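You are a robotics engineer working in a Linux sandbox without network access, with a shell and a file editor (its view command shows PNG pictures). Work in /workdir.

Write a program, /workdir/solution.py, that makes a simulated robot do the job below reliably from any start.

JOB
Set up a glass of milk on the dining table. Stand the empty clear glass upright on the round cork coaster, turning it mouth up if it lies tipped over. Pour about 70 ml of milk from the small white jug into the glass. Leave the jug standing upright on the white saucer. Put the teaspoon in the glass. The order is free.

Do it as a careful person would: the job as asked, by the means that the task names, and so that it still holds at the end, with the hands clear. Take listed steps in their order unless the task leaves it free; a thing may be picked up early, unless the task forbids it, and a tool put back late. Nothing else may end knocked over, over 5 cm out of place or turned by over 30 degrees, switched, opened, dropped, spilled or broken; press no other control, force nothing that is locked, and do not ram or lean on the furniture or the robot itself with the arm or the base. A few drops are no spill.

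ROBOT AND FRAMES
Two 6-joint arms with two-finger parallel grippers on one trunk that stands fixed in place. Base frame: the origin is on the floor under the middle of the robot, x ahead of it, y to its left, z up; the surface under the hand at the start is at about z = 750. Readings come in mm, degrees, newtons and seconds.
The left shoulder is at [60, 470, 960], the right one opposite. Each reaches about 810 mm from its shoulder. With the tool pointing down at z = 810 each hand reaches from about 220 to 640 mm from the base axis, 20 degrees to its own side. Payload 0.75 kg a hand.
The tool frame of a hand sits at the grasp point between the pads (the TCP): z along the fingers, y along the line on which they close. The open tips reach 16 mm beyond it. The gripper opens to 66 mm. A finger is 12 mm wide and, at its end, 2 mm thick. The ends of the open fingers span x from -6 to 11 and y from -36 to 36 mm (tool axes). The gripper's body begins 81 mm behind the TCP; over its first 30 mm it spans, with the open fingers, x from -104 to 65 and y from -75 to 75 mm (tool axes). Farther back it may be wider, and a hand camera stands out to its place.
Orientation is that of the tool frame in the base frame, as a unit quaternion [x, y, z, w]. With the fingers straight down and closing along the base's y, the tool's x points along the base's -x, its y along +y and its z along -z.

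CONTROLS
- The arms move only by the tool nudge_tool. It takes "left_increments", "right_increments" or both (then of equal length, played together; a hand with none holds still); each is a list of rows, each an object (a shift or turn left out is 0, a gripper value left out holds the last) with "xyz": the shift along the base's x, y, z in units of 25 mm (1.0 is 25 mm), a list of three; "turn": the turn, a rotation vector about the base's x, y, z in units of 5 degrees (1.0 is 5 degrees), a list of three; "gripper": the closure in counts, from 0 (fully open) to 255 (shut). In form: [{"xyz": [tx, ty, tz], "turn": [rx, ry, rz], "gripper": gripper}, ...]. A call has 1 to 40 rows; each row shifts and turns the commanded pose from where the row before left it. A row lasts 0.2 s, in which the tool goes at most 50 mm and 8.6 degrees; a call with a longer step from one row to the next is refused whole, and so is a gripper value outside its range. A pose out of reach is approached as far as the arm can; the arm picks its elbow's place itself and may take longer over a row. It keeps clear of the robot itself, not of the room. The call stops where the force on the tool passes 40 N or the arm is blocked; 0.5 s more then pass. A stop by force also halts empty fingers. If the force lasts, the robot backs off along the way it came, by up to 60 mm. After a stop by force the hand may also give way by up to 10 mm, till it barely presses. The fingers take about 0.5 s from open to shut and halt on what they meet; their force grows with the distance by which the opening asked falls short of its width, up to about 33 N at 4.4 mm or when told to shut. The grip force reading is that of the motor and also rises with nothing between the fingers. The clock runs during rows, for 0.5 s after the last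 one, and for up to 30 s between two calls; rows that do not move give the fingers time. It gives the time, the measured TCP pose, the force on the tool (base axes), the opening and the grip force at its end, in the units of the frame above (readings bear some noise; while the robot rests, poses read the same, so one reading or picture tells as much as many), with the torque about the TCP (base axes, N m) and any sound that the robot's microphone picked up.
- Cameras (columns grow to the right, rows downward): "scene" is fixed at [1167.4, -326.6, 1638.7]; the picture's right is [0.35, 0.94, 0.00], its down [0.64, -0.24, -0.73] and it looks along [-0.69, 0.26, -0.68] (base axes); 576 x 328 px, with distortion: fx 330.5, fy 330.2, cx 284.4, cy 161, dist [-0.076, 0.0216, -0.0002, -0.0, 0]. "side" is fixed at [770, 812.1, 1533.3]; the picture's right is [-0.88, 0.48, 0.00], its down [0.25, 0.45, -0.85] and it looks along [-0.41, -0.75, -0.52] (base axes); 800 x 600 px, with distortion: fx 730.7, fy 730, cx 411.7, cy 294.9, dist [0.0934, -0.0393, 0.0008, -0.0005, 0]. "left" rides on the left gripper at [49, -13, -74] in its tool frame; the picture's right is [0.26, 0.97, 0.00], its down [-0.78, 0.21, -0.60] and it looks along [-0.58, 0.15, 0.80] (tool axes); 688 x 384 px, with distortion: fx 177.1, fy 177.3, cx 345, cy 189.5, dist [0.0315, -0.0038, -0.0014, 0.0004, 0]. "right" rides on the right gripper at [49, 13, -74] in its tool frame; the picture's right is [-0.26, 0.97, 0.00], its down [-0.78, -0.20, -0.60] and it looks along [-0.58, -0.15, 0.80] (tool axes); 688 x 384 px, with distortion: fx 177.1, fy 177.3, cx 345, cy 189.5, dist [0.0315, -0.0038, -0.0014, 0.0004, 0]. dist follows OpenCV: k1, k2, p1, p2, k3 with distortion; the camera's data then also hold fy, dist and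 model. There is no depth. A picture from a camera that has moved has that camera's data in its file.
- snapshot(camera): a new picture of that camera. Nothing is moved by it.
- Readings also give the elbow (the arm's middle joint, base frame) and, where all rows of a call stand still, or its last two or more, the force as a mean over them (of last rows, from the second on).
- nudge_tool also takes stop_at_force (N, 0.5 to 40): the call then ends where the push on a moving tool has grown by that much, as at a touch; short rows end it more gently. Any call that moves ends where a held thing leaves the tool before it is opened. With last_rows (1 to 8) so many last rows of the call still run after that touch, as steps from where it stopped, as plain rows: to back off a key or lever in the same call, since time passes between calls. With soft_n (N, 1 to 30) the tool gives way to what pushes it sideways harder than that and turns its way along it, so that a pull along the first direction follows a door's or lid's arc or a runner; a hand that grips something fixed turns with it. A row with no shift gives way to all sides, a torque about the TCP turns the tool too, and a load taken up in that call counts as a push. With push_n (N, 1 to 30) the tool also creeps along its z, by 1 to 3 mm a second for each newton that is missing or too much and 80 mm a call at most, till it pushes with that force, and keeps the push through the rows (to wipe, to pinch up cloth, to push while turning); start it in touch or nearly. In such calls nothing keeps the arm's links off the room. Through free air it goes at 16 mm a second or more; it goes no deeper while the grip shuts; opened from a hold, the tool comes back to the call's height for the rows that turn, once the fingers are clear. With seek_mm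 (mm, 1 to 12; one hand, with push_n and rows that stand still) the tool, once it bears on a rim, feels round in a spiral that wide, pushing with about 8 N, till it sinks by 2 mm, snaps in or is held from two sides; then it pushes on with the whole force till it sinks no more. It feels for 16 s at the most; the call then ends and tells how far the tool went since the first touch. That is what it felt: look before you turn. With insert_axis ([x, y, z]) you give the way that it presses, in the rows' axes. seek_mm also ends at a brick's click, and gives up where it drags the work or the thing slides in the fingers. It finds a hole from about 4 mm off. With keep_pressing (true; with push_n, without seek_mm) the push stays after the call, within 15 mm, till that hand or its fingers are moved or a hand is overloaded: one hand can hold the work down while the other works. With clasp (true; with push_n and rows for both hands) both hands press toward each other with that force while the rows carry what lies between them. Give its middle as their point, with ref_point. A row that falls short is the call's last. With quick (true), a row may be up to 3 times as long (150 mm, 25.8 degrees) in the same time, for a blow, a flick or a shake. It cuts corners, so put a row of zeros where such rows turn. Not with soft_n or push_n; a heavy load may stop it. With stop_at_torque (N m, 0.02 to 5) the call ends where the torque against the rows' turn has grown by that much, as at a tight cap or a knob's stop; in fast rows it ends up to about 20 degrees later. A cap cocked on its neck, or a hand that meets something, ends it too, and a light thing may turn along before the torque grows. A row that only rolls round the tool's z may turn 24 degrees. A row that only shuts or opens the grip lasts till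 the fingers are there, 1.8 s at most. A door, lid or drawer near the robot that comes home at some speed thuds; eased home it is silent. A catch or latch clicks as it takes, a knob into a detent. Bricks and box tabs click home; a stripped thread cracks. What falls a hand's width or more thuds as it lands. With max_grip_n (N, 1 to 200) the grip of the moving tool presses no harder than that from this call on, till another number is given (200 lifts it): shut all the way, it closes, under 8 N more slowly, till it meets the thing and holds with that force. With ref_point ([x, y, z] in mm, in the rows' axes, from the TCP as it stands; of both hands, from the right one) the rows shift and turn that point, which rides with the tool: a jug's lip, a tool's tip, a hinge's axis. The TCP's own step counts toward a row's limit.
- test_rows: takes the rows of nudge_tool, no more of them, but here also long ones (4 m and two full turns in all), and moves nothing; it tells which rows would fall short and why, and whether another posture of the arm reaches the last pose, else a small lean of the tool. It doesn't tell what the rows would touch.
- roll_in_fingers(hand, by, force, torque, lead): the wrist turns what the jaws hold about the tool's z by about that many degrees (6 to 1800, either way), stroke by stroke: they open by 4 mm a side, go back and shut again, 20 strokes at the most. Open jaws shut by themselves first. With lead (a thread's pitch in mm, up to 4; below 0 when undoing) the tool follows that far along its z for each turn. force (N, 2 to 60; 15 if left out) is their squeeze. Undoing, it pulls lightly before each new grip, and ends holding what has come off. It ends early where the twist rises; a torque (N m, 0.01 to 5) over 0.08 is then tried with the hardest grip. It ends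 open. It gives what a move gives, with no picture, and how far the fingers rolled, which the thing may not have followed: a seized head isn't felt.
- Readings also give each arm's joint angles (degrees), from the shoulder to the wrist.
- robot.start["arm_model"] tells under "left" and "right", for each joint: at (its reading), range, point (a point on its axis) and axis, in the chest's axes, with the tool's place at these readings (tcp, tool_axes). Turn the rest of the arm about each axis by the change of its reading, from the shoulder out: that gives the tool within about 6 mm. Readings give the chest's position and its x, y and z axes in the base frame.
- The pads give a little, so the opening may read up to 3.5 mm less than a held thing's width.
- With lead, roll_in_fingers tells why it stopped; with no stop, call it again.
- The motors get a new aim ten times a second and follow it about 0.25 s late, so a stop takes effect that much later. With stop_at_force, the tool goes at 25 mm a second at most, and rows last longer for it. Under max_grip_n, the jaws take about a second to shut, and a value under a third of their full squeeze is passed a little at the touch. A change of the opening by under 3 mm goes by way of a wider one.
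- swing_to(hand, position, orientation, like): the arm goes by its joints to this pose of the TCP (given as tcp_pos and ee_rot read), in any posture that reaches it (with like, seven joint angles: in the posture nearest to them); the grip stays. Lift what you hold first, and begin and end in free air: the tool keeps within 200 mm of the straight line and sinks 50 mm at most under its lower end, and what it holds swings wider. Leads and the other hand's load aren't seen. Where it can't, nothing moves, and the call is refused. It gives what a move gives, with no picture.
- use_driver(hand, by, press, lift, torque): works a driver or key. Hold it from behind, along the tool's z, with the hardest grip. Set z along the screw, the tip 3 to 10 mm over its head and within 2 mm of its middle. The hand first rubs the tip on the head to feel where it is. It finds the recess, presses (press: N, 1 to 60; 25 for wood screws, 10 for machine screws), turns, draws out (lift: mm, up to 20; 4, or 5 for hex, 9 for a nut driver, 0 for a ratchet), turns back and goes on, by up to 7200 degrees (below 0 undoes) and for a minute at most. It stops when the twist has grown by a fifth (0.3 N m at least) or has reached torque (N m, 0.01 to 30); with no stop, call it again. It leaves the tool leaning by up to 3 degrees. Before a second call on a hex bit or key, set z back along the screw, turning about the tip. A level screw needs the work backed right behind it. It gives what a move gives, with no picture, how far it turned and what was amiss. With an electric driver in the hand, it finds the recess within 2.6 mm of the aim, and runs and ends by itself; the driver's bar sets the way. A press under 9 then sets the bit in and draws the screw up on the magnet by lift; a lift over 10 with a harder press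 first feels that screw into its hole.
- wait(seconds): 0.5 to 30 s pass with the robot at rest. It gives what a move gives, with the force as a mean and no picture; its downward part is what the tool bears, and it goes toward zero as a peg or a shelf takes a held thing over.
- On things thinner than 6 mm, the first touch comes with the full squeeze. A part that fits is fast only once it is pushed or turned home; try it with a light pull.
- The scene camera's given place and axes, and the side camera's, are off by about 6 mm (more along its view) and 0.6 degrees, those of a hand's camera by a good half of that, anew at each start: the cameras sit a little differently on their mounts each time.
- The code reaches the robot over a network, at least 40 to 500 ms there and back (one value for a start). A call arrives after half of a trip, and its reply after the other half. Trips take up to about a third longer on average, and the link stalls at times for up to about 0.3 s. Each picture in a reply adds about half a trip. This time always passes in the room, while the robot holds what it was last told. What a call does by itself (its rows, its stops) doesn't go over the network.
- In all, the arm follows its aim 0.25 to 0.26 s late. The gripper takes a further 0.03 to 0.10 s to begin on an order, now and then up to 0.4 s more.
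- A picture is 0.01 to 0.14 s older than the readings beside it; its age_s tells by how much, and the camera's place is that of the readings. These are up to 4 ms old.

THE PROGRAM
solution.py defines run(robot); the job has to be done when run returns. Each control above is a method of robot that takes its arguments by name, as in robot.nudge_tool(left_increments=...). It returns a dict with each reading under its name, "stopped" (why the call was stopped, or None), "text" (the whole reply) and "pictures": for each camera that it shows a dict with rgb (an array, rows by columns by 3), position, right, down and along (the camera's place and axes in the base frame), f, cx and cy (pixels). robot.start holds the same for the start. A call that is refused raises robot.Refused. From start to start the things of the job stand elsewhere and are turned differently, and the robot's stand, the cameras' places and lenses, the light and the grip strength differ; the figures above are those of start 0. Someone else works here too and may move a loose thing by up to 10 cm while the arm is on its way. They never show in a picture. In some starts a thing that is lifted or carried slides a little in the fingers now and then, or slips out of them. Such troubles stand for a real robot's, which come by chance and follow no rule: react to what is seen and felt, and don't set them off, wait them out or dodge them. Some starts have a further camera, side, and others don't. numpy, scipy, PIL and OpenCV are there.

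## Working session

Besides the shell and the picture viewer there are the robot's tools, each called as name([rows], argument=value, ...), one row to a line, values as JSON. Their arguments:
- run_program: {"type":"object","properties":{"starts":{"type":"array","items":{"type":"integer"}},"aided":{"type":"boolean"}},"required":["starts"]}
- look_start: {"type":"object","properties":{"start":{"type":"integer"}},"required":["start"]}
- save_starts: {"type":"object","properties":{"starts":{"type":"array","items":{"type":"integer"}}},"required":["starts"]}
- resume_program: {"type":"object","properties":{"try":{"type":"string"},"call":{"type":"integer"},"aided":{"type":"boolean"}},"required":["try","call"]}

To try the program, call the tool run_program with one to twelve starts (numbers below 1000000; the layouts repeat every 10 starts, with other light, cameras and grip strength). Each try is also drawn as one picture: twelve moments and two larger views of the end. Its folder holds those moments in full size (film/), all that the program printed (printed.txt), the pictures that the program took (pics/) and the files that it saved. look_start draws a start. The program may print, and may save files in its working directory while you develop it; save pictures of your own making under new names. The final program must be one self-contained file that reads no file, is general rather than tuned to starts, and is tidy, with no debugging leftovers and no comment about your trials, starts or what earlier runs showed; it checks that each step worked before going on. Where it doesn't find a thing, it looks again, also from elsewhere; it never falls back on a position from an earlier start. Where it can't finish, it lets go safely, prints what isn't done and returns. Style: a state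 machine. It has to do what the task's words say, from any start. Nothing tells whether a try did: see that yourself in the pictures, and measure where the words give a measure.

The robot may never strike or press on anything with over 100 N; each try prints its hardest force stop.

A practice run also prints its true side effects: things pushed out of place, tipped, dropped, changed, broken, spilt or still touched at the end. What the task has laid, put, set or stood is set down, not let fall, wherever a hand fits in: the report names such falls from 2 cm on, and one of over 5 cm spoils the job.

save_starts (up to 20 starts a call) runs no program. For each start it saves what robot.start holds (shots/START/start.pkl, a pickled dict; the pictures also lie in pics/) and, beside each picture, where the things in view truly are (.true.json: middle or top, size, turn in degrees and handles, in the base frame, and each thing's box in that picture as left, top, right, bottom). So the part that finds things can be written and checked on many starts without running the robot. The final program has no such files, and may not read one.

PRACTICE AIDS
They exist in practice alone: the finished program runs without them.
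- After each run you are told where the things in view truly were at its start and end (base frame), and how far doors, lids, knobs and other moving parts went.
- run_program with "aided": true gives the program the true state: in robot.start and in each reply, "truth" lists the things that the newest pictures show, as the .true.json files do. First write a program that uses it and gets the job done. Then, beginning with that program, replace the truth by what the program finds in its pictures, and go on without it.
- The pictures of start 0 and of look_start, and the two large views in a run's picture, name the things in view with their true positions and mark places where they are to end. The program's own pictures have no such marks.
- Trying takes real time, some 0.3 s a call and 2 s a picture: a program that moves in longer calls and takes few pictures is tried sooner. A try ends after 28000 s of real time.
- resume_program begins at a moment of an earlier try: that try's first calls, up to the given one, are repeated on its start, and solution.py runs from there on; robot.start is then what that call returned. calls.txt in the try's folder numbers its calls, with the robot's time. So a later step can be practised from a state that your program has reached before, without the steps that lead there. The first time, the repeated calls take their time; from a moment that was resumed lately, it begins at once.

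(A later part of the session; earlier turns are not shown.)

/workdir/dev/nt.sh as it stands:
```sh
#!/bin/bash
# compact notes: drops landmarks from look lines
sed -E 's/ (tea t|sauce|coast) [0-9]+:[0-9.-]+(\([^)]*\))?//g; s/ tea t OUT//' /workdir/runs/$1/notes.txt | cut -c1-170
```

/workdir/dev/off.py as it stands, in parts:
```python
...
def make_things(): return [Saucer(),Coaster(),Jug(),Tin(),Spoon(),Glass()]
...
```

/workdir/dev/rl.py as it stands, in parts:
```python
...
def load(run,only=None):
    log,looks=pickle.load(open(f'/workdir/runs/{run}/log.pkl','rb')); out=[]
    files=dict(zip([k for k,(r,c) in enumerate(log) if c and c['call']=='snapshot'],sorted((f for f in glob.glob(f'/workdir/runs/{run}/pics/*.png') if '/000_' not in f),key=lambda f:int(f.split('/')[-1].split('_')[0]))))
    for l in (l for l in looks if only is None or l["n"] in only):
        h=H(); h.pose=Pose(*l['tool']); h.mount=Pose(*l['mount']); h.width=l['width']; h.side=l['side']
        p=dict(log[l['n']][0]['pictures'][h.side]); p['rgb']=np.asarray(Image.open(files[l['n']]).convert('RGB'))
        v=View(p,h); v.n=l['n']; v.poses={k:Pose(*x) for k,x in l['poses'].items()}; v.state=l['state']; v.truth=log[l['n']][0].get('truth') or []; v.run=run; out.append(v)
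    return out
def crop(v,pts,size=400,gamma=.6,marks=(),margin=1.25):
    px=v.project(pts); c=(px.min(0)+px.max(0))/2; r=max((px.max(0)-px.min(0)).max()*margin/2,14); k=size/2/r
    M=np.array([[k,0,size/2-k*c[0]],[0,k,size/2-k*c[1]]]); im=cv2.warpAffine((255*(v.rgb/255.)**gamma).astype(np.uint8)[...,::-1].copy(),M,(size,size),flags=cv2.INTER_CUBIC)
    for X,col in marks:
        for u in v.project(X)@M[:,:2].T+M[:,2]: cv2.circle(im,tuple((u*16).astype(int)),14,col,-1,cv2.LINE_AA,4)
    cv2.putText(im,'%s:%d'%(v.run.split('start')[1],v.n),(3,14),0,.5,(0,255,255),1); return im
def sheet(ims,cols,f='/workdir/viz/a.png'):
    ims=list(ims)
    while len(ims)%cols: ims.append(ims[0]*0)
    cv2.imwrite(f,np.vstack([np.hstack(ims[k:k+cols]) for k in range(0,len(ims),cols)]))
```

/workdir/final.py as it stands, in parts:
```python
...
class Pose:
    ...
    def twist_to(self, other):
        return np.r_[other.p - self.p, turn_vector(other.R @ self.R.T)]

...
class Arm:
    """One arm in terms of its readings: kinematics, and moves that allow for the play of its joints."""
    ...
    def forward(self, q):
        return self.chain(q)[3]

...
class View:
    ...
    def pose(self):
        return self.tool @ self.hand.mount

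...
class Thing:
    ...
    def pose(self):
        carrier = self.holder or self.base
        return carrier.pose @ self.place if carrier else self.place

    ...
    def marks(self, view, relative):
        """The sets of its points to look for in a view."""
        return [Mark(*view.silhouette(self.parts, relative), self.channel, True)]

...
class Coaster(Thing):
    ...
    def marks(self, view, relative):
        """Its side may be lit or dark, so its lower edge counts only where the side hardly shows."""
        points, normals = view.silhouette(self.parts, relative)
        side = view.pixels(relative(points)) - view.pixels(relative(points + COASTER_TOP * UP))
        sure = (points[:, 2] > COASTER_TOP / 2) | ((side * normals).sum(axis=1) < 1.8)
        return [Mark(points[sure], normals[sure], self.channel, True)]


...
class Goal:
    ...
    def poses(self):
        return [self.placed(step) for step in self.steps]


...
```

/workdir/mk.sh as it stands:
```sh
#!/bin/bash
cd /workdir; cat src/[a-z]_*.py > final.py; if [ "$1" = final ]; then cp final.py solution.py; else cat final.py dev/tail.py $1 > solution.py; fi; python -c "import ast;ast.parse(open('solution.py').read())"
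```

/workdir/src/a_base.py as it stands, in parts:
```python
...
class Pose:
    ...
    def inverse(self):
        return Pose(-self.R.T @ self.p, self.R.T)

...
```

```bash
cd /workdir && for s in 89 82 84 83 77 85; do echo == $s; sed -E 's/ (tea t|sauce) [0-9]+:[0-9.-]+(\([^)]*\))?//g; s/ tea t OUT//' runs/017_start$s/notes.txt | grep -B5 -A1 "Setback" | cut -c1-165; done
```

```text
== 89
[236 332s]   look r w3.7 1/0.2 coast 30:0.48(-7,5,0) jug*r23 242:0.94(-0,0,0 t3/3) glass 100:0.47(0,1,0)
[238 336s]   look r w3.7 1/0.3 coast OUT(-7,5,0) jug*r22 108:1.00(1,0,-0 t4/3) glass 93:0.73(0,1,0)
[238 336s] == set_down
[240 338s]   look r w3.7 0/0.1 coast OUT(-7,5,0) jug*r22 103:0.91(0,-0,-1 t1/1) glass 126:0.74(0,1,0)
[242 340s]   look r w3.7 0/0.1 coast OUT(-7,5,0) jug*r22 89:1.00(0,-0,-1 t1/1) glass 109:0.65(0,1,0)
[242 340s] PRINT Setback: the coaster is not seen where it was.
[242 340s] == recover
== 82
[83 111s]   look r w28.6 1/0.1 jug 222:0.94(-2,0,0)
[83 111s] == take right glass ease 25 cost 0 tip [-36.6   0.   62. ] [  59.6   42.   102.3 -100.6   57.4   52.5]
[85 119s]   look r w28.6 1/0.2 glass OUT(-4,-38,-2)
[88 122s]   look r w28.6 0/0.1 glass OUT(-4,-38,-2)
[89 122s]   look r w28.6 0/0.0 glass OUT(-4,-38,-2)
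[89 122s] PRINT Setback: the glass is not seen where it was.
[89 122s] == recover
--
[264 349s]   look l w66.2 0/0.0 glass 163:0.35(-5,-2,0)
[264 349s]    tilt 54.6 milk 0.0
[267 351s]   look r w4.7 0/0.1 jug*r28 78:1.00(-4,-1,-0 t57/57) teasp 14:-0.02(-7,-0,0) glass 163:0.97(-5,-2,0)
[269 354s]   look l w66.2 0/0.0 glass OUT(-5,-2,0)
[270 354s]   look l w66.2 1/0.2 glass 164:0.18(-5,-2,0)
[270 354s] PRINT Setback: the glass is not seen where it was.
[270 354s] == recover
--
[568 733s] == take left teaspoon ease 25 cost 0 tip [-48.   0.   0.] [ -42.3   48.4   71.2    1.3   57.5 -152.9]
[571 744s]   look l w66.2 2/0.5 coast 40:0.90(1,1,0) teasp 111:0.65(-3,2,0) glass 224:0.44(-1,-1,0)
[574 746s]   look l w19.9 1/0.2 coast 43:0.91(1,1,0) teasp 80:0.63(-3,2,0) glass 199:0.52(-1,-1,0)
[576 750s]   look l w19.9 1/0.1 coast 34:0.81(1,1,0) teasp OUT(-19,98,0)
[577 750s]   look l w19.9 0/0.0 coast 33:0.84(1,1,0) teasp OUT(-19,98,0)
[577 750s] PRINT Setback: the teaspoon is not seen where it was.
[577 750s] == recover
== 84
[314 420s]   look l w66.0 2/0.1 teasp 103:0.85(-4,-1,0)
[316 424s]      settle left 2.8
[317 424s]   look l w20.2 1/0.3 teasp 102:0.85(-3,0,0)
[320 428s]   look l w20.2 0/0.0 teasp OUT(9,85,0)
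[321 428s]   look l w20.2 0/0.0 teasp OUT(9,85,0)
[321 428s] PRINT Setback: the teaspoon is not seen where it was.
[321 428s] == recover
== 83
[303 425s]   look l w20.0 3/0.4 teasp 161:0.85(1,1,0)
[308 431s]    force left 30 [36.3, 58.2, 0.0, 58.4, 32.4, 31.6, -29.7]
[309 431s]   look l w20.0 1/0.2 teasp 174:0.61(1,1,0)
[314 436s]    pressed: height 6.0 -> -0.3 in 4
[316 438s]   look l w5.6 1/0.0 teasp*r19 OUT(1,0,-2 t1/10)
[317 440s] PRINT Setback: the teaspoon is not between the fingers.
[317 440s] == recover
== 77
[416 533s]   look l w5.7 0/0.0 teasp*r11 OUT(1,-0,-1 t0/2)
[418 535s]   look l w5.7 0/0.0 teasp*r11 OUT(1,-2,-1 t0/2)
[418 535s] == set_down
[421 537s]   look l w5.7 0/0.0 teasp*r11 OUT(0,-2,-1 t0/2)
[424 540s]   look l w5.7 0/0.0 teasp*r11 OUT(1,-2,-1 t0/2)
[430 545s] PRINT Setback: the left hand did not come down where it should.
[430 545s] == recover
== 85
[108 137s]   look r w4.1 0/0.1 jug*r26 317:0.93(-0,0,-1 t8/8) teasp 72:0.80(-1,-4,0)
[108 137s] == deliver
[108 137s]    goal pour glass 150 q [ 38.   58.8  51.7  72.6 109.5 119.8] reach 26
[111 146s]   look l w66.0 9/0.7 coast 31:1.00(1,-0,0) jug*r26 31:0.33(-2,-1,-3 t8/7) glass 118:0.53(-1,0,0)
[113 149s]   look r w4.1 1/0.3 jug*r26 311:0.92(-0,1,-1 t5/5)
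[114 152s] PRINT Setback: the jug is not between the fingers.
[114 152s] == recover
--
[341 438s]   look l w5.0 0/0.0 teasp*r20 OUT(3,-0,-0 t0/1)
[341 438s] == deliver
[341 438s]    goal rest [490. 150. 750.] 210 q [ -51.4   49.3   80.8   51.5   56.9 -113.4] reach 20
[343 441s]   look l w5.0 0/0.0 teasp*r20 OUT(3,1,-1 t0/0)
[344 443s] STOP stopped in row 7 (left hand): the held thing left the tool; the commanded pose is now the measured one [[-7.5, 8.2, 2.8], [0.2, -1.1, 0.7]]
[344 443s] PRINT Setback: the left arm was stopped: stopped in row 7 (left hand): the held thing left the tool; the commanded pose is now the measured one.
[344 443s] == recover
```

```bash
cd /workdir && cat > dev/t30.py <<'E'
exec(open('/workdir/dev/rl.py').read())
TH={t.name:t for t in make_things()}; ims=[]
for run,ns,name in (('017_start87',(121,130),'coaster'),('017_start89',(236,242),'coaster'),('017_start82',(264,269),'glass'),('017_start87',(220,233),'jug')):
    for v in load(run,ns):
        t=TH[name]; P=v.poses[name]; X=np.vstack([m.points for m in t.marks(v,v.pose.inverse()@P)])
        ims.append(crop(v,P(t.corners),480,.7,[(P(X)[::2],(0,255,0))],1.7))
sheet(ims,4)
E
python dev/t30.py; dev/nt.sh 017_start77 | awk -F'[[ ]' '$2>=400 && $2<=460' | cut -c1-150; dev/nt.sh 017_start82 | awk -F'[[ ]' '$2>=200 && $2<=270' | grep "look l" | cut -c1-100 | tr '\n' ' ' | sed 's/look l w66.2//g'
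```

```text
[407 521s]    pressed: height 7.8 -> -0.5 in 4
[409 522s]   look l w5.7 0/0.0 teasp*r11 OUT(1,1,-1 t1/3)
[414 527s]   look l w5.7 0/0.0 teasp*r11 OUT(1,1,-2 t0/2)
[414 527s] == deliver
[414 527s]    goal rest [290. -50. 750.] 150 q [-71.8  50.4  69.3  20.4  47.8 129.5] reach 11
[416 533s]   look l w5.7 0/0.0 teasp*r11 OUT(1,-0,-1 t0/2)
[418 535s]   look l w5.7 0/0.0 teasp*r11 OUT(1,-2,-1 t0/2)
[418 535s] == set_down
[421 537s]   look l w5.7 0/0.0 teasp*r11 OUT(0,-2,-1 t0/2)
[424 540s]   look l w5.7 0/0.0 teasp*r11 OUT(1,-2,-1 t0/2)
[430 545s] PRINT Setback: the left hand did not come down where it should.
[430 545s] == recover
[431 546s] == deliver
[431 546s]    goal rest [290. -50. 750.] 150 q [-71.7  50.2  69.5  20.3  47.6 129.7] reach 11
[433 548s]   look l w5.7 0/0.0 teasp*r11 OUT(1,-2,-0 t1/3)
[433 548s] == set_down
[438 552s]   look l w5.7 0/0.0 teasp*r11 OUT(1,-2,-0 t1/3)
[441 554s]   look l w5.7 0/0.0 teasp*r11 OUT(0,-2,-1 t0/2)
[450 562s]    pressed: height 8.1 -> 7.2 in 5
[453 565s]   look l w19.9 1/0.1 teasp 190:0.88(-2,1,0)
[456 569s]   look l w19.9 1/0.1 teasp 122:0.94(-2,1,0)
[456 569s] == take right teaspoon ease 25 cost 0 tip [-48.   0.   0.] [ 55.4  40.4  87.    2.1  53.  -93.8]
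[459 581s]   look r w28.5 0/0.2 teasp 96:0.86(-2,1,0)
[209 284s]    2/0.7 jug*r27 OUT(-4,-2,-2 t8/8) glass 164:0.29(-5,-2,0) [218 298s]    0/0.0 jug*r28 48:0.95(-4,-1,1 t1/1) glass 163:0.24(-5,-2,0) [222 302s]    0/0.0 jug*r28 48:1.00(-3,-0,2 t20/21) glass 163:0.31(-5,-2,0) [225 306s]    0/0.1 jug*r27 29:1.00(-5,-1,1 t30/31) glass 156:0.29(-5,-2,0) [232 313s]    0/0.0 jug*r28 28:0.63(-5,-2,0 t35/34) glass 159:0.25(-5,-2,0) [236 318s]    0/0.0 jug*r28 24:1.00(-5,-2,-0 t35/35) glass 160:0.29(-5,-2,0) [240 323s]    0/0.0 jug*r28 21:1.00(-4,-1,1 t38/39) glass 161:0.35(-5,-2,0) [246 329s]    0/0.1 jug*r28 20:0.81(-5,-3,0 t43/42) glass 160:0.34(-5,-2,0) [251 334s]    0/0.0 jug*r28 19:0.86(-3,-1,1 t44/44) glass 162:0.36(-5,-2,0) [255 339s]    0/0.0 glass 163:0.34(-5,-2,0) [259 344s]    0/0.1 glass 163:0.35(-5,-2,0) [264 349s]    0/0.0 glass 163:0.35(-5,-2,0) [269 354s]    0/0.0 glass OUT(-5,-2,0) [270 354s]    1/0.2 glass 164:0.18(-5,-2,0) 
```

View /workdir/viz/a.png

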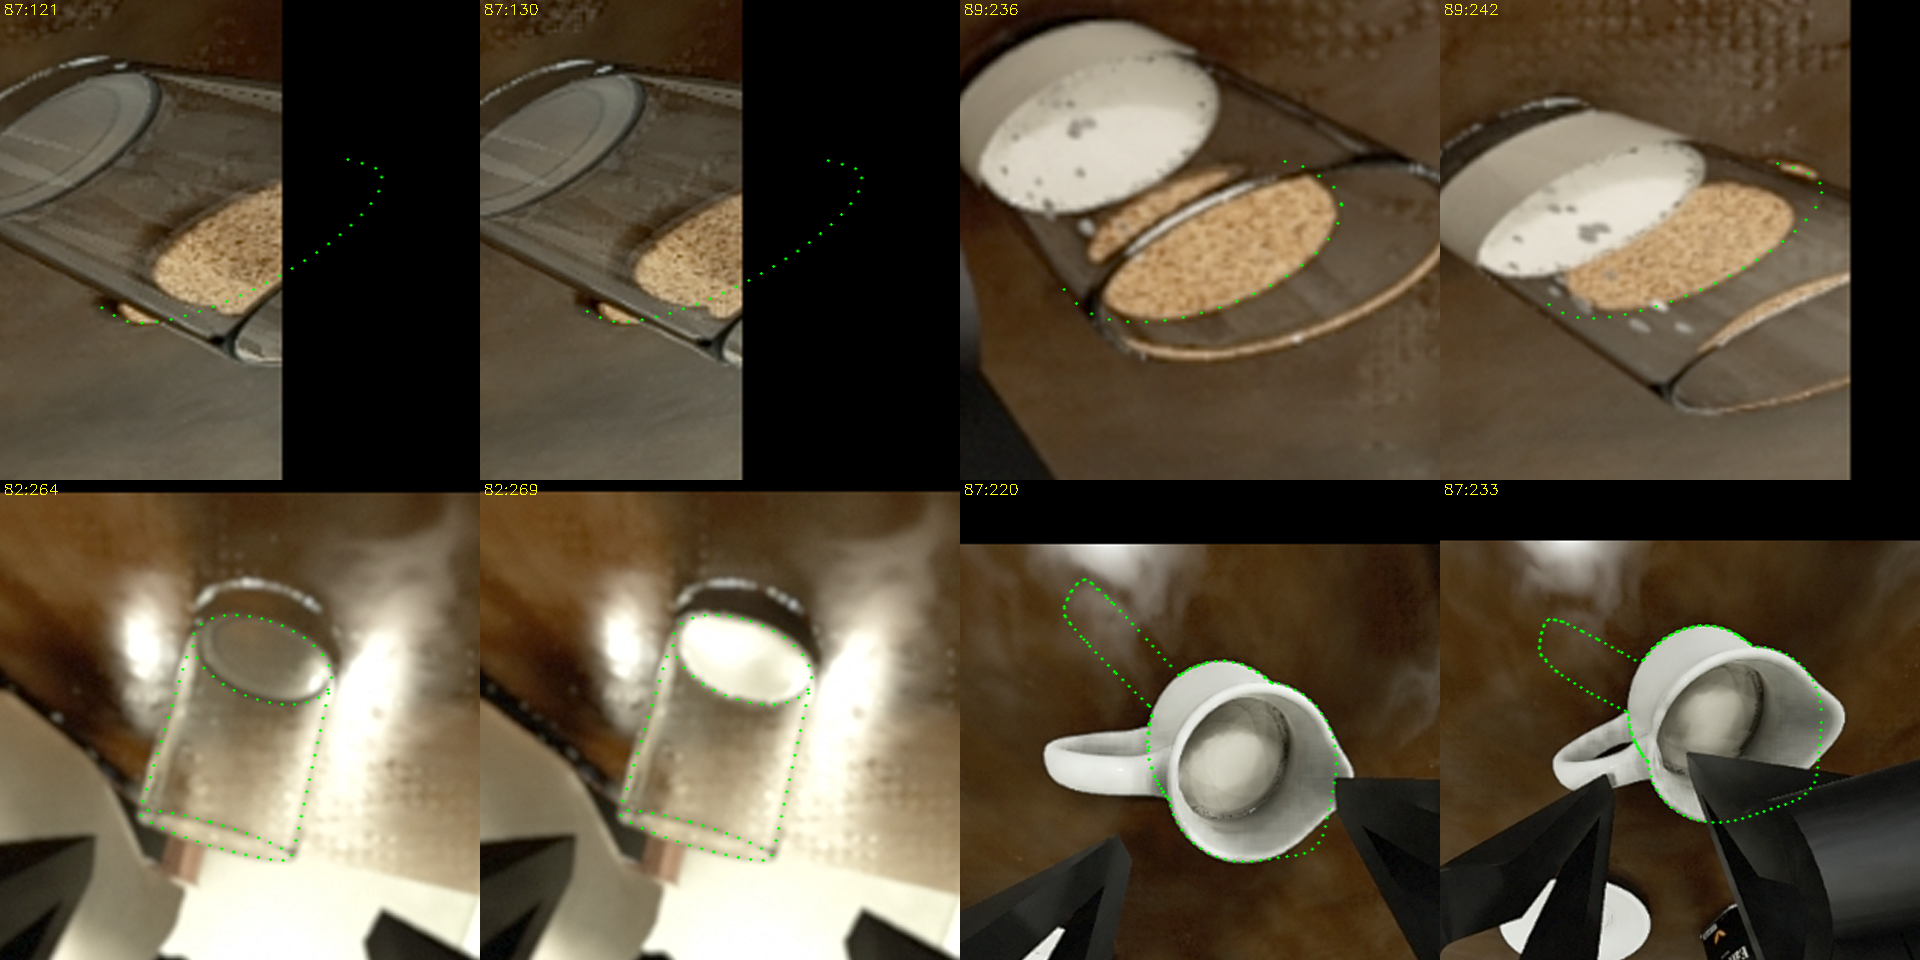

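```bash
cd /workdir && cat final.py > solution.py && cat >> solution.py <<'E'


def run(robot):
    import time
    h=Arm(robot,'right')
    def test(qs):
        poses=[h.aim]+[h.forward(np.array(q,float)) for q in qs]
        rows=[{'xyz':(a.twist_to(b)[:3]/25).tolist(),'turn':(a.twist_to(b)[3:]/5).tolist()} for a,b in zip(poses,poses[1:])]
        try: r=robot.test_rows(right_increments=rows)
        except robot.Refused as e: print('REFUSED',e); return
        print({k:v for k,v in r.items() if k!='pictures'})
    test(np.linspace(h.q,[20,20,100,0,60,0],12))
    test(list(np.linspace(h.q,[75,-27,165,-83,50,129],18))+list(np.linspace([75,-27,165,-83,50,129],[40,-65,166,-22,50,33],10))+list(np.linspace([40,-65,166,-22,50,33],[0,0,130,10,40,0],10)))
    out=open('map.txt','w')
    for q3 in (135,145,150,155,160):
        res=[]
        for q2 in (-70,-50,-30,-10,10):
            bad=0
            for q1,q4,q5 in ((0,0,20),(40,0,60),(40,0,110),(80,-60,50),(110,-90,90)):
                qs=np.linspace(h.q,[q1,q2,q3,q4,q5,0],30); poses=[h.aim]+[h.forward(q) for q in qs]
                rows=[{'xyz':(a.twist_to(b)[:3]/25).tolist(),'turn':(a.twist_to(b)[3:]/5).tolist()} for a,b in zip(poses,poses[1:])]
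                t=robot.test_rows(right_increments=rows)['text']; print(q1,q2,q3,q4,q5,repr(t),file=out)
E
```

```text
(no output)
```

run_program(starts=[1], aided=true)

```text
start 1: the program ran to its end; ended at 37 s after 127 calls; force stops 0; side effects: none; picture: runs/018_start1/film.png
truly, at the start (base frame, mm): tumbler middle [479.0, -86.0, 788.0], turned 82.0 degrees; coaster top [339.0, 80.0, 756.0], turned 164.0 degrees; milk jug middle [319.0, -188.0, 800.0], turned 7.0 degrees; saucer top [542.0, -344.0, 756.0], turned -27.0 degrees; teaspoon middle [466.0, 147.0, 757.0], turned -60.0 degrees; lid middle [600.0, -100.0, 857.0], turned 0.0 degrees
truly, at the end (base frame, mm): tumbler middle [479.0, -86.0, 788.0], turned 82.0 degrees; coaster top [339.0, 80.0, 756.0], turned 164.0 degrees; milk jug middle [319.0, -188.0, 800.0], turned 7.0 degrees; saucer top [542.0, -344.0, 756.0], turned -27.0 degrees; teaspoon middle [466.0, 147.0, 757.0], turned -60.0 degrees; lid middle [600.0, -100.0, 857.0], turned 0.0 degrees
{'stopped': None, 'text': 'every row is in reach', 'every row is in reach': '', 'truth': [{'name': 'tumbler', 'centre': [479.0, -86.0, 788.0], 'size': [80.0, 78.0, 92.0], 'yaw': 82.0, 'tilt': 87, 'foot_top_z': [734.0, 841.0]}, {'name': 'coaster', 'top': [339.0, 80.0, 756.0], 'size': [80.0, 80.0], 'yaw': 164.0}, {'name': 'milk jug', 'centre': [319.0, -188.0, 800.0], 'size': [115.0, 75.0, 100.0], 'yaw': 7.0, 'tilt': 0, 'foot_top_z': [750.0, 850.0], 'handles': [[372.0, -181.0, 814.0]]}, {'name': 'saucer', 'top': [542.0, -344.0, 756.0], 'size': [70.0, 70.0], 'yaw': -27.0}, {'name': 'teaspoon', 'centre': [466.0, 147.0, 757.0], 'size': [140.0, 29.0, 14.0], 'yaw': -60.0, 'tilt': 0, 'foot_top_z': [750.0, 764.0],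 'handles': [[456.0, 164.0, 757.0]]}, {'name': 'lid', 'centre': [600.0, -100.0, 857.0], 'size': [82.0, 82.0, 18.0], 'yaw': 0.0, 'tilt': 0, 'foot_top_z': [848.0, 866.0]}]}
{'stopped': None, 'text': 'every row is in reach', 'every row is in reach': '', 'truth': [{'name': 'tumbler', 'centre': [479.0, -86.0, 788.0], 'size': [80.0, 78.0, 92.0], 'yaw': 82.0, 'tilt': 87, 'foot_top_z': [734.0, 841.0]}, {'name': 'coaster', 'top': [339.0, 80.0, 756.0], 'size': [80.0, 80.0], 'yaw': 164.0}, {'name': 'milk jug', 'centre': [319.0, -188.0, 800.0], 'size': [115.0, 75.0, 100.0], 'yaw': 7.0, 'tilt': 0, 'foot_top_z': [750.0, 850.0], 'handles': [[372.0, -181.0, 814.0]]}, {'name': 'saucer', 'top': [542.0, -344.0, 756.0], 'size': [70.0, 70.0], 'yaw': -27.0}, {'name': 'teaspoon', 'centre': [466.0, 147.0, 757.0], 'size': [140.0, 29.0, 14.0], 'yaw': -60.0, 'tilt': 0, 'foot_top_z': [750.0, 764.0], 'handles': [[456.0, 164.0, 757.0]]}, {'name': 'lid', 'centre': [600.0, -100.0, 857.0], 'size': [82.0, 82.0, 18.0], 'yaw': 0.0, 'tilt': 0, 'foot_top_z': [848.0, 866.0]}]}
```

```bash
cd /workdir && ./mk.sh; grep -vc "every row is in reach" runs/018_start1/map.txt; grep -v "every row is in reach" runs/018_start1/map.txt | cut -c1-260 | head -30
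```

```text
33
40 10 135 0 60 "right hand would fall short: row 30 (row 30: the arm would meet the robot's body; short by 4.0 mm and 0.0 degrees; no clear posture reaches the last pose from here; it does with the tool turned by [14.0, -2.0, -5.0] degrees about the base axes)
40 -70 145 0 110 "right hand would fall short: row 30 (row 30: the arm would meet the robot's body; short by 12.0 mm and 1.0 degrees; no clear posture reaches the last pose from here; it does with the tool turned by [19.0, -23.0, 0.0] degrees about the base ax
40 -50 145 0 110 "right hand would fall short: row 30 (row 30: the arm would meet the robot's body; short by 13.0 mm and 1.0 degrees; no clear posture reaches the last pose from here)"
40 -30 145 0 110 "right hand would fall short: row 30 (row 30: the arm would meet the robot's body; short by 15.0 mm and 2.0 degrees; no clear posture reaches the last pose from here)"
40 -10 145 0 110 "right hand would fall short: row 29, 30 (row 29: the arm would meet the robot's body; short by 3.0 mm and 1.0 degrees; no clear posture reaches the last pose from here)"
40 10 145 0 60 "right hand would fall short: row 26, 27, 28, 29, 30 (row 26: the arm would meet the robot's body; short by 12.0 mm and 1.0 degrees; no clear posture reaches the last pose from here)"
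40 10 145 0 110 "right hand would fall short: row 29, 30 (row 29: the arm would meet the robot's body; short by 10.0 mm and 2.0 degrees; no clear posture reaches the last pose from here)"
80 10 145 -60 50 "right hand would fall short: row 29, 30 (row 29: the arm would meet the robot's body; short by 13.0 mm and 5.0 degrees; no clear posture reaches the last pose from here; it does with the tool turned by [-13.0, 21.0, -17.0] degrees about the b
40 -70 150 0 110 "right hand would fall short: row 28, 29, 30 (row 28: the arm would meet the robot's body; short by 5.0 mm and 0.0 degrees; no clear posture reaches the last pose from here)"
40 -50 150 0 110 "right hand would fall short: row 28, 29, 30 (row 28: the arm would meet the robot's body; short by 7.0 mm and 1.0 degrees; no clear posture reaches the last pose from here)"
40 -30 150 0 110 "right hand would fall short: row 28, 29, 30 (row 28: the arm would meet the robot's body; short by 10.0 mm and 1.0 degrees; no clear posture reaches the last pose from here)"
40 -10 150 0 110 "right hand would fall short: row 28, 29, 30 (row 28: the arm would meet the robot's body; short by 12.0 mm and 2.0 degrees; no clear posture reaches the last pose from here)"
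40 10 150 0 60 "right hand would fall short: row 25, 26, 27, 28, 29, 30 (row 25: the arm would meet the robot's body; short by 18.0 mm and 2.0 degrees; no clear posture reaches the last pose from here)"
40 10 150 0 110 "right hand would fall short: row 28, 29, 30 (row 28: the arm would meet the robot's body; short by 16.0 mm and 3.0 degrees; no clear posture reaches the last pose from here)"
80 10 150 -60 50 "right hand would fall short: row 28, 29, 30 (row 28: the arm would meet the robot's body; short by 16.0 mm and 6.0 degrees; no clear posture reaches the last pose from here)"
40 -70 155 0 110 "right hand would fall short: row 27, 28, 29, 30 (row 27: the arm would meet the robot's body; short by 11.0 mm and 1.0 degrees; no clear posture reaches the last pose from here)"
40 -50 155 0 110 "right hand would fall short: row 27, 28, 29, 30 (row 27: the arm would meet the robot's body; short by 14.0 mm and 2.0 degrees; no clear posture reaches the last pose from here)"
40 -30 155 0 110 "right hand would fall short: row 27, 28, 29, 30 (row 27: the arm would meet the robot's body; short by 17.0 mm and 2.0 degrees; no clear posture reaches the last pose from here)"
40 -10 155 0 60 "right hand would fall short: row 29, 30 (row 29: the arm would meet the robot's body; short by 19.0 mm and 2.0 degrees; no clear posture reaches the last pose from here)"
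40 -10 155 0 110 "right hand would fall short: row 26, 27, 28, 29, 30 (row 26: the arm would meet the robot's body; short by 3.0 mm and 1.0 degrees; no clear posture reaches the last pose from here)"
40 10 155 0 60 "right hand would fall short: row 24, 25, 26, 27, 28, 29 (row 24: the arm would meet the robot's body; short by 22.0 mm and 2.0 degrees; no clear posture reaches the last pose from here)"
40 10 155 0 110 "right hand would fall short: row 26, 27, 28, 29, 30 (row 26: the arm would meet the robot's body; short by 6.0 mm and 1.0 degrees; no clear posture reaches the last pose from here)"
80 10 155 -60 50 "right hand would fall short: row 27, 28, 29, 30 (row 27: the arm would meet the robot's body; short by 15.0 mm and 6.0 degrees; no clear posture reaches the last pose from here)"
40 -70 160 0 110 "right hand would fall short: row 26, 27, 28, 29, 30 (row 26: the arm would meet the robot's body; short by 18.0 mm and 1.0 degrees; no clear posture reaches the last pose from here)"
40 -50 160 0 110 "right hand would fall short: row 26, 27, 28, 29, 30 (row 26: the arm would meet the robot's body; short by 20.0 mm and 2.0 degrees; no clear posture reaches the last pose from here)"
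40 -30 160 0 60 "right hand would fall short: row 29, 30 (row 29: the arm would meet the robot's body; short by 18.0 mm and 1.0 degrees; no clear posture reaches the last pose from here)"
40 -30 160 0 110 "right hand would fall short: row 25, 26, 27, 28, 29, 30 (row 25: the arm would meet the robot's body; short by 5.0 mm and 1.0 degrees; no clear posture reaches the last pose from here)"
40 -10 160 0 60 "right hand would fall short: row 27, 28, 29, 30 (row 27: the arm would meet the robot's body; short by 19.0 mm and 2.0 degrees; no clear posture reaches the last pose from here)"
40 -10 160 0 110 "right hand would fall short: row 25, 26, 27, 28, 29, 30 (row 25: the arm would meet the robot's body; short by 7.0 mm and 1.0 degrees; no clear posture reaches the last pose from here)"
0 10 160 0 20 "right hand would fall short: row 29, 30 (row 29: the arm would meet the robot's body; short by 17.0 mm and 0.0 degrees; no clear posture reaches the last pose from here; it does with the tool turned by [-21.0, 21.0, 4.0] degrees about the base a
```

```bash
cd /workdir && ls && wc -l src/*.py && cat src/a_base.py src/b_arm.py
```

```text
dev
final.py
mk.sh
mont.py
pics
runs
shots
solution.py
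src
src_v1
src_v2
src_v3
src_v4
start0
viz
  139 src/a_base.py
  122 src/b_arm.py
   73 src/c_shapes.py
  167 src/d_view.py
  216 src/e_things.py
  208 src/f_belief.py
   93 src/g_search.py
  197 src/h_scene.py
  243 src/i_plan.py
   87 src/j_errands.py
  146 src/k_moves.py
  314 src/l_job.py
 2005 total
"""Sets up a glass of milk: the glass on the coaster, 70 ml poured in, the jug on the saucer, the teaspoon in the glass.

The hand cameras find the things by their known shapes, and the same pictures correct the arms' readings. The state
machine Job, at the end of the file, chooses each step from what is known by then and checks it by sight and touch.
"""
import contextlib
import itertools
from collections import namedtuple
from functools import lru_cache, partial

import cv2
import numpy as np
from scipy import ndimage
from scipy.optimize import least_squares
from scipy.spatial import ConvexHull
from scipy.spatial.transform import Rotation

UP = np.array([0.0, 0.0, 1.0])
TABLE = 750.0
TABLE_LOW, TABLE_HIGH = np.array([195.0, -590.0]), np.array([850.0, 590.0])


class Setback(Exception):
    """A step did not turn out as planned."""


@contextlib.contextmanager
def supposing(item, **values):
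    """Gives an object other attributes for the time of a what-if."""
    before = {name: getattr(item, name) for name in values}
    vars(item).update(values)
    try:
        yield
    finally:
        vars(item).update(before)


# ---------------------------------------------------------------- geometry

def unit(v):
    v = np.asarray(v, float)
    return v / np.maximum(np.linalg.norm(v, axis=-1, keepdims=True), 1e-9)


def heading(v):
    return np.degrees(np.arctan2(v[1], v[0]))


def towards(degrees):
    return np.array([np.cos(np.radians(degrees)), np.sin(np.radians(degrees)), 0.0])


def apart(a, b):
    """Level distance between two points."""
    return float(np.hypot(a[0] - b[0], a[1] - b[1]))


def turn(vector):
    """Rotation matrix of a rotation vector in degrees."""
    return cv2.Rodrigues(np.radians(np.asarray(vector, float)))[0]


def turn_vector(matrix):
    return Rotation.from_matrix(matrix).as_rotvec(degrees=True)


def rot_y(degrees):
    return turn([0.0, degrees, 0.0])


def rot_z(degrees):
    return turn([0.0, 0.0, degrees])


def pointing(yaw, lean=0.0, roll=0.0):
    """Tool orientation whose z leans from straight down towards the heading yaw."""
    return rot_z(yaw) @ rot_y(180.0 - lean) @ rot_z(roll)


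class Pose:
    """A rigid placement: position p in mm and rotation matrix R."""

    def __init__(self, p=(0.0, 0.0, 0.0), R=None):
        self.p = np.array(p, float)
        self.R = np.eye(3) if R is None else R

    def __matmul__(self, other):
        return Pose(self.p + self.R @ other.p, self.R @ other.R)

    def __call__(self, points):
        return np.asarray(points, float) @ self.R.T + self.p

    def inverse(self):
        return Pose(-self.R.T @ self.p, self.R.T)

    def shifted(self, shift):
        return Pose(self.p + shift, self.R)

    def turned(self, vector, about=None):
        about = self.p if about is None else about
        R = turn(vector)
        return Pose(about + R @ (self.p - about), R @ self.R)

    def nudged(self, twist):
        """The pose after a shift and a turn about its own origin, six numbers in all."""
        return Pose(self.p + twist[:3], turn(twist[3:]) @ self.R)

    def twist_to(self, other):
        return np.r_[other.p - self.p, turn_vector(other.R @ self.R.T)]

    def gap(self, other):
        """Distance in mm and angle in degrees to another pose."""
        twist = self.twist_to(other)
        return np.linalg.norm(twist[:3]), np.linalg.norm(twist[3:])

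    def line_to(self, other, step=20.0, angle=5.0):
        """Evenly spaced poses up to and including the other one."""
        length, sweep = self.gap(other)
        count = int(np.ceil(max(length / step, sweep / angle, 1.0)))
        twist = self.twist_to(other)
        return [self.nudged(twist * k / count) for k in range(1, count + 1)]

    @property
    def yaw(self):
        return heading(self.R[:, 0])

    @property
    def tilt(self):
        return np.degrees(np.arccos(np.clip(self.R[2, 2], -1.0, 1.0)))


def ring(radius, z, count=36):
    angle = np.linspace(0.0, 2 * np.pi, count, endpoint=False)
    return np.c_[radius * np.cos(angle), radius * np.sin(angle), np.full(count, float(z))]


def loft(sections):
    """The convex pieces between successive sections of a shape."""
    return [np.vstack(pair) for pair in zip(sections, sections[1:])]


# ---------------------------------------------------------------- arms

UPPER_ARM = np.array([60.0, 0.0, 300.0])
FOREARM, HAND_LENGTH = 300.0, 200.0
JOINT_LOW = np.array([-168.0, -98.0, 36.0, -166.0, 14.0, -166.0])     # friction swamps the force of a straighter arm
JOINT_HIGH = np.array([168.0, 68.0, 168.0, 166.0, 121.0, 166.0])
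FULL_OPENING = 66.0


class Arm:
    """One arm in terms of its readings: kinematics, and moves that allow for the play of its joints."""

    def __init__(self, robot, side):
        self.robot, self.side = robot, side
        self.sign = 1.0 if side == 'right' else -1.0
        self.shoulder = np.array([60.0, -470.0 * self.sign, 960.0])
        self.take(robot.start)
        self.aim, self.command, self.wanted = self.reading, self.q, self.q
        self.way, self.bias = np.zeros(6), np.zeros(6)

    def take(self, reply):
        """Keeps this arm's readings from a reply."""
        name = self.side + '_'
        self.reading = Pose(reply[name + 'tcp_pos'], Rotation.from_quat(reply[name + 'ee_rot']).as_matrix())
        self.width = reply[name + 'gripper_width']
        s = self.sign
        angles = np.delete(reply[name + 'joint angles'], 2) * [s, 1, 1, s, 1, s]
        fine = self.joints(self.reading)
        self.q = fine if np.abs(fine - angles).max() < 2.0 else angles

    def chain(self, q):
        """Elbow, wrist, the six joint axes and the tool pose at these joint angles."""
        waist = rot_z(q[0])
        elbow = self.shoulder + waist @ rot_y(q[1]) @ UPPER_ARM
        forearm = waist @ rot_y(q[1] + q[2])
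        wrist = elbow + FOREARM * forearm[:, 2]
        rolled = forearm @ rot_z(q[3])
        R = rolled @ rot_y(q[4]) @ rot_z(q[5])
        axes = np.array([UP, waist[:, 1], waist[:, 1], forearm[:, 2], rolled[:, 1], R[:, 2]])
        return elbow, wrist, axes, Pose(wrist + HAND_LENGTH * R[:, 2], R)

    def forward(self, q):
        return self.chain(q)[3]

    def joints(self, pose):
        """Joint angles for a tool pose, whether or not they are within reach."""
        w = pose.p - HAND_LENGTH * pose.R[:, 2] - self.shoulder
        upper, span = np.linalg.norm(UPPER_ARM), np.linalg.norm(w)
        kink = np.degrees(np.arctan2(UPPER_ARM[0], UPPER_ARM[2]))
        slope = np.degrees(np.arctan2(np.hypot(w[0], w[1]), w[2]))
        bend = (span ** 2 + np.array([1, -1]) * (upper ** 2 - FOREARM ** 2)) / (2 * span * np.array([upper, FOREARM]))
        rise, drop = np.degrees(np.arccos(np.clip(bend, -1.0, 1.0)))
        M = (rot_z(heading(w)) @ rot_y(slope + drop)).T @ pose.R
        wrist = np.arctan2(M[1, 2], M[0, 2]), np.arccos(np.clip(M[2, 2], -1.0, 1.0)), np.arctan2(M[2, 1], -M[2, 0])
        return np.r_[heading(w), slope - rise - kink, rise + drop + kink, np.degrees(wrist)]

    @staticmethod
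    def slack(q):
        """The room left to the nearest limit of a joint, below zero beyond one. Degrees to a hard stop count double."""
        return min(((q - JOINT_LOW) * [2, 2, 1, 2, 1, 2]).min(), 2 * (JOINT_HIGH - q).min())

    def play(self, q):
        """How far each joint's command has to swing before the joint reverses."""
        elbow, wrist, _, tool = self.chain(q)
        lever = apart(0.2 * elbow + 0.45 * wrist + 0.35 * tool.p, self.shoulder)
        return np.array([0.28, 0.55 + 0.0034 * lever, 0.72, 0.28, 0.4, 0.28])

    def run(self, path, grip=None, **options):
        """Sends the joints through a list of wanted readings, leading each one by its friction."""
        rows, before = [], self.q
        for q in path:
            step = q - self.wanted
            self.way = np.where(np.abs(step) > 0.03, np.sign(step), self.way)
            self.wanted = q
            self.command = q + self.bias + self.way * self.play(q) / 2
            for pose in self.aim.line_to(self.forward(self.command), 45.0, 8.0):
                twist = self.aim.twist_to(pose)
                rows.append({'xyz': (twist[:3] / 25).tolist(), 'turn': (twist[3:] / 5).tolist()})
                self.aim = pose
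        self.send(rows, grip, **options)
        self.learn(before)

    def learn(self, before):
        """Splits the lead of the command over the reading into friction and sag."""
        lead, half = self.command - self.q, self.play(self.q) / 2
        driven = np.abs(self.wanted - before) > 0.05
        bias = np.where(driven, lead - self.way * half, np.clip(self.bias, lead - half, lead + half))
        self.bias = np.clip(bias, -5.0, 5.0)

    def send(self, rows, grip=None, **options):
        if grip is not None:
            closure = int(round(np.clip(255 * (1 - grip / FULL_OPENING), 0, 255)))
            rows = [dict(row, gripper=closure) for row in rows]
        for first in range(0, len(rows), 40):
            try:
                reply = self.robot.nudge_tool(**{self.side + '_increments': rows[first:first + 40]}, **options)
            except self.robot.Refused as refusal:
                raise Setback(f'the {self.side} arm refused a move: {refusal}')
            self.take(reply)
            if reply['stopped']:
                self.aim, self.command, self.wanted = self.reading, self.q, self.q
                self.way = np.zeros(6)
                raise Setback(f'the {self.side} arm was stopped: {reply["stopped"]}')

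    def settle(self, within=1.0, tries=5):
        """Corrects the command until the reading is the wanted one; returns what is left, in mm."""
        goal = self.wanted
        for attempt in range(tries + 1):
            length, angle = self.reading.gap(self.forward(goal))
            miss = max(length, 1.2 * angle)
            if miss < within or attempt == tries:
                return miss
            if miss > 45.0:
                raise Setback(f'the {self.side} arm is held back')
            worth = np.abs(goal - self.q) > within * np.array([0.05, 0.06, 0.07, 0.2, 0.15, 0.3])
            self.wanted = np.where(worth, self.q, goal)
            self.run([goal])

    def grip(self, opening, **options):
        self.send([{'xyz': [0, 0, 0]}] * 3, opening, **options)
```

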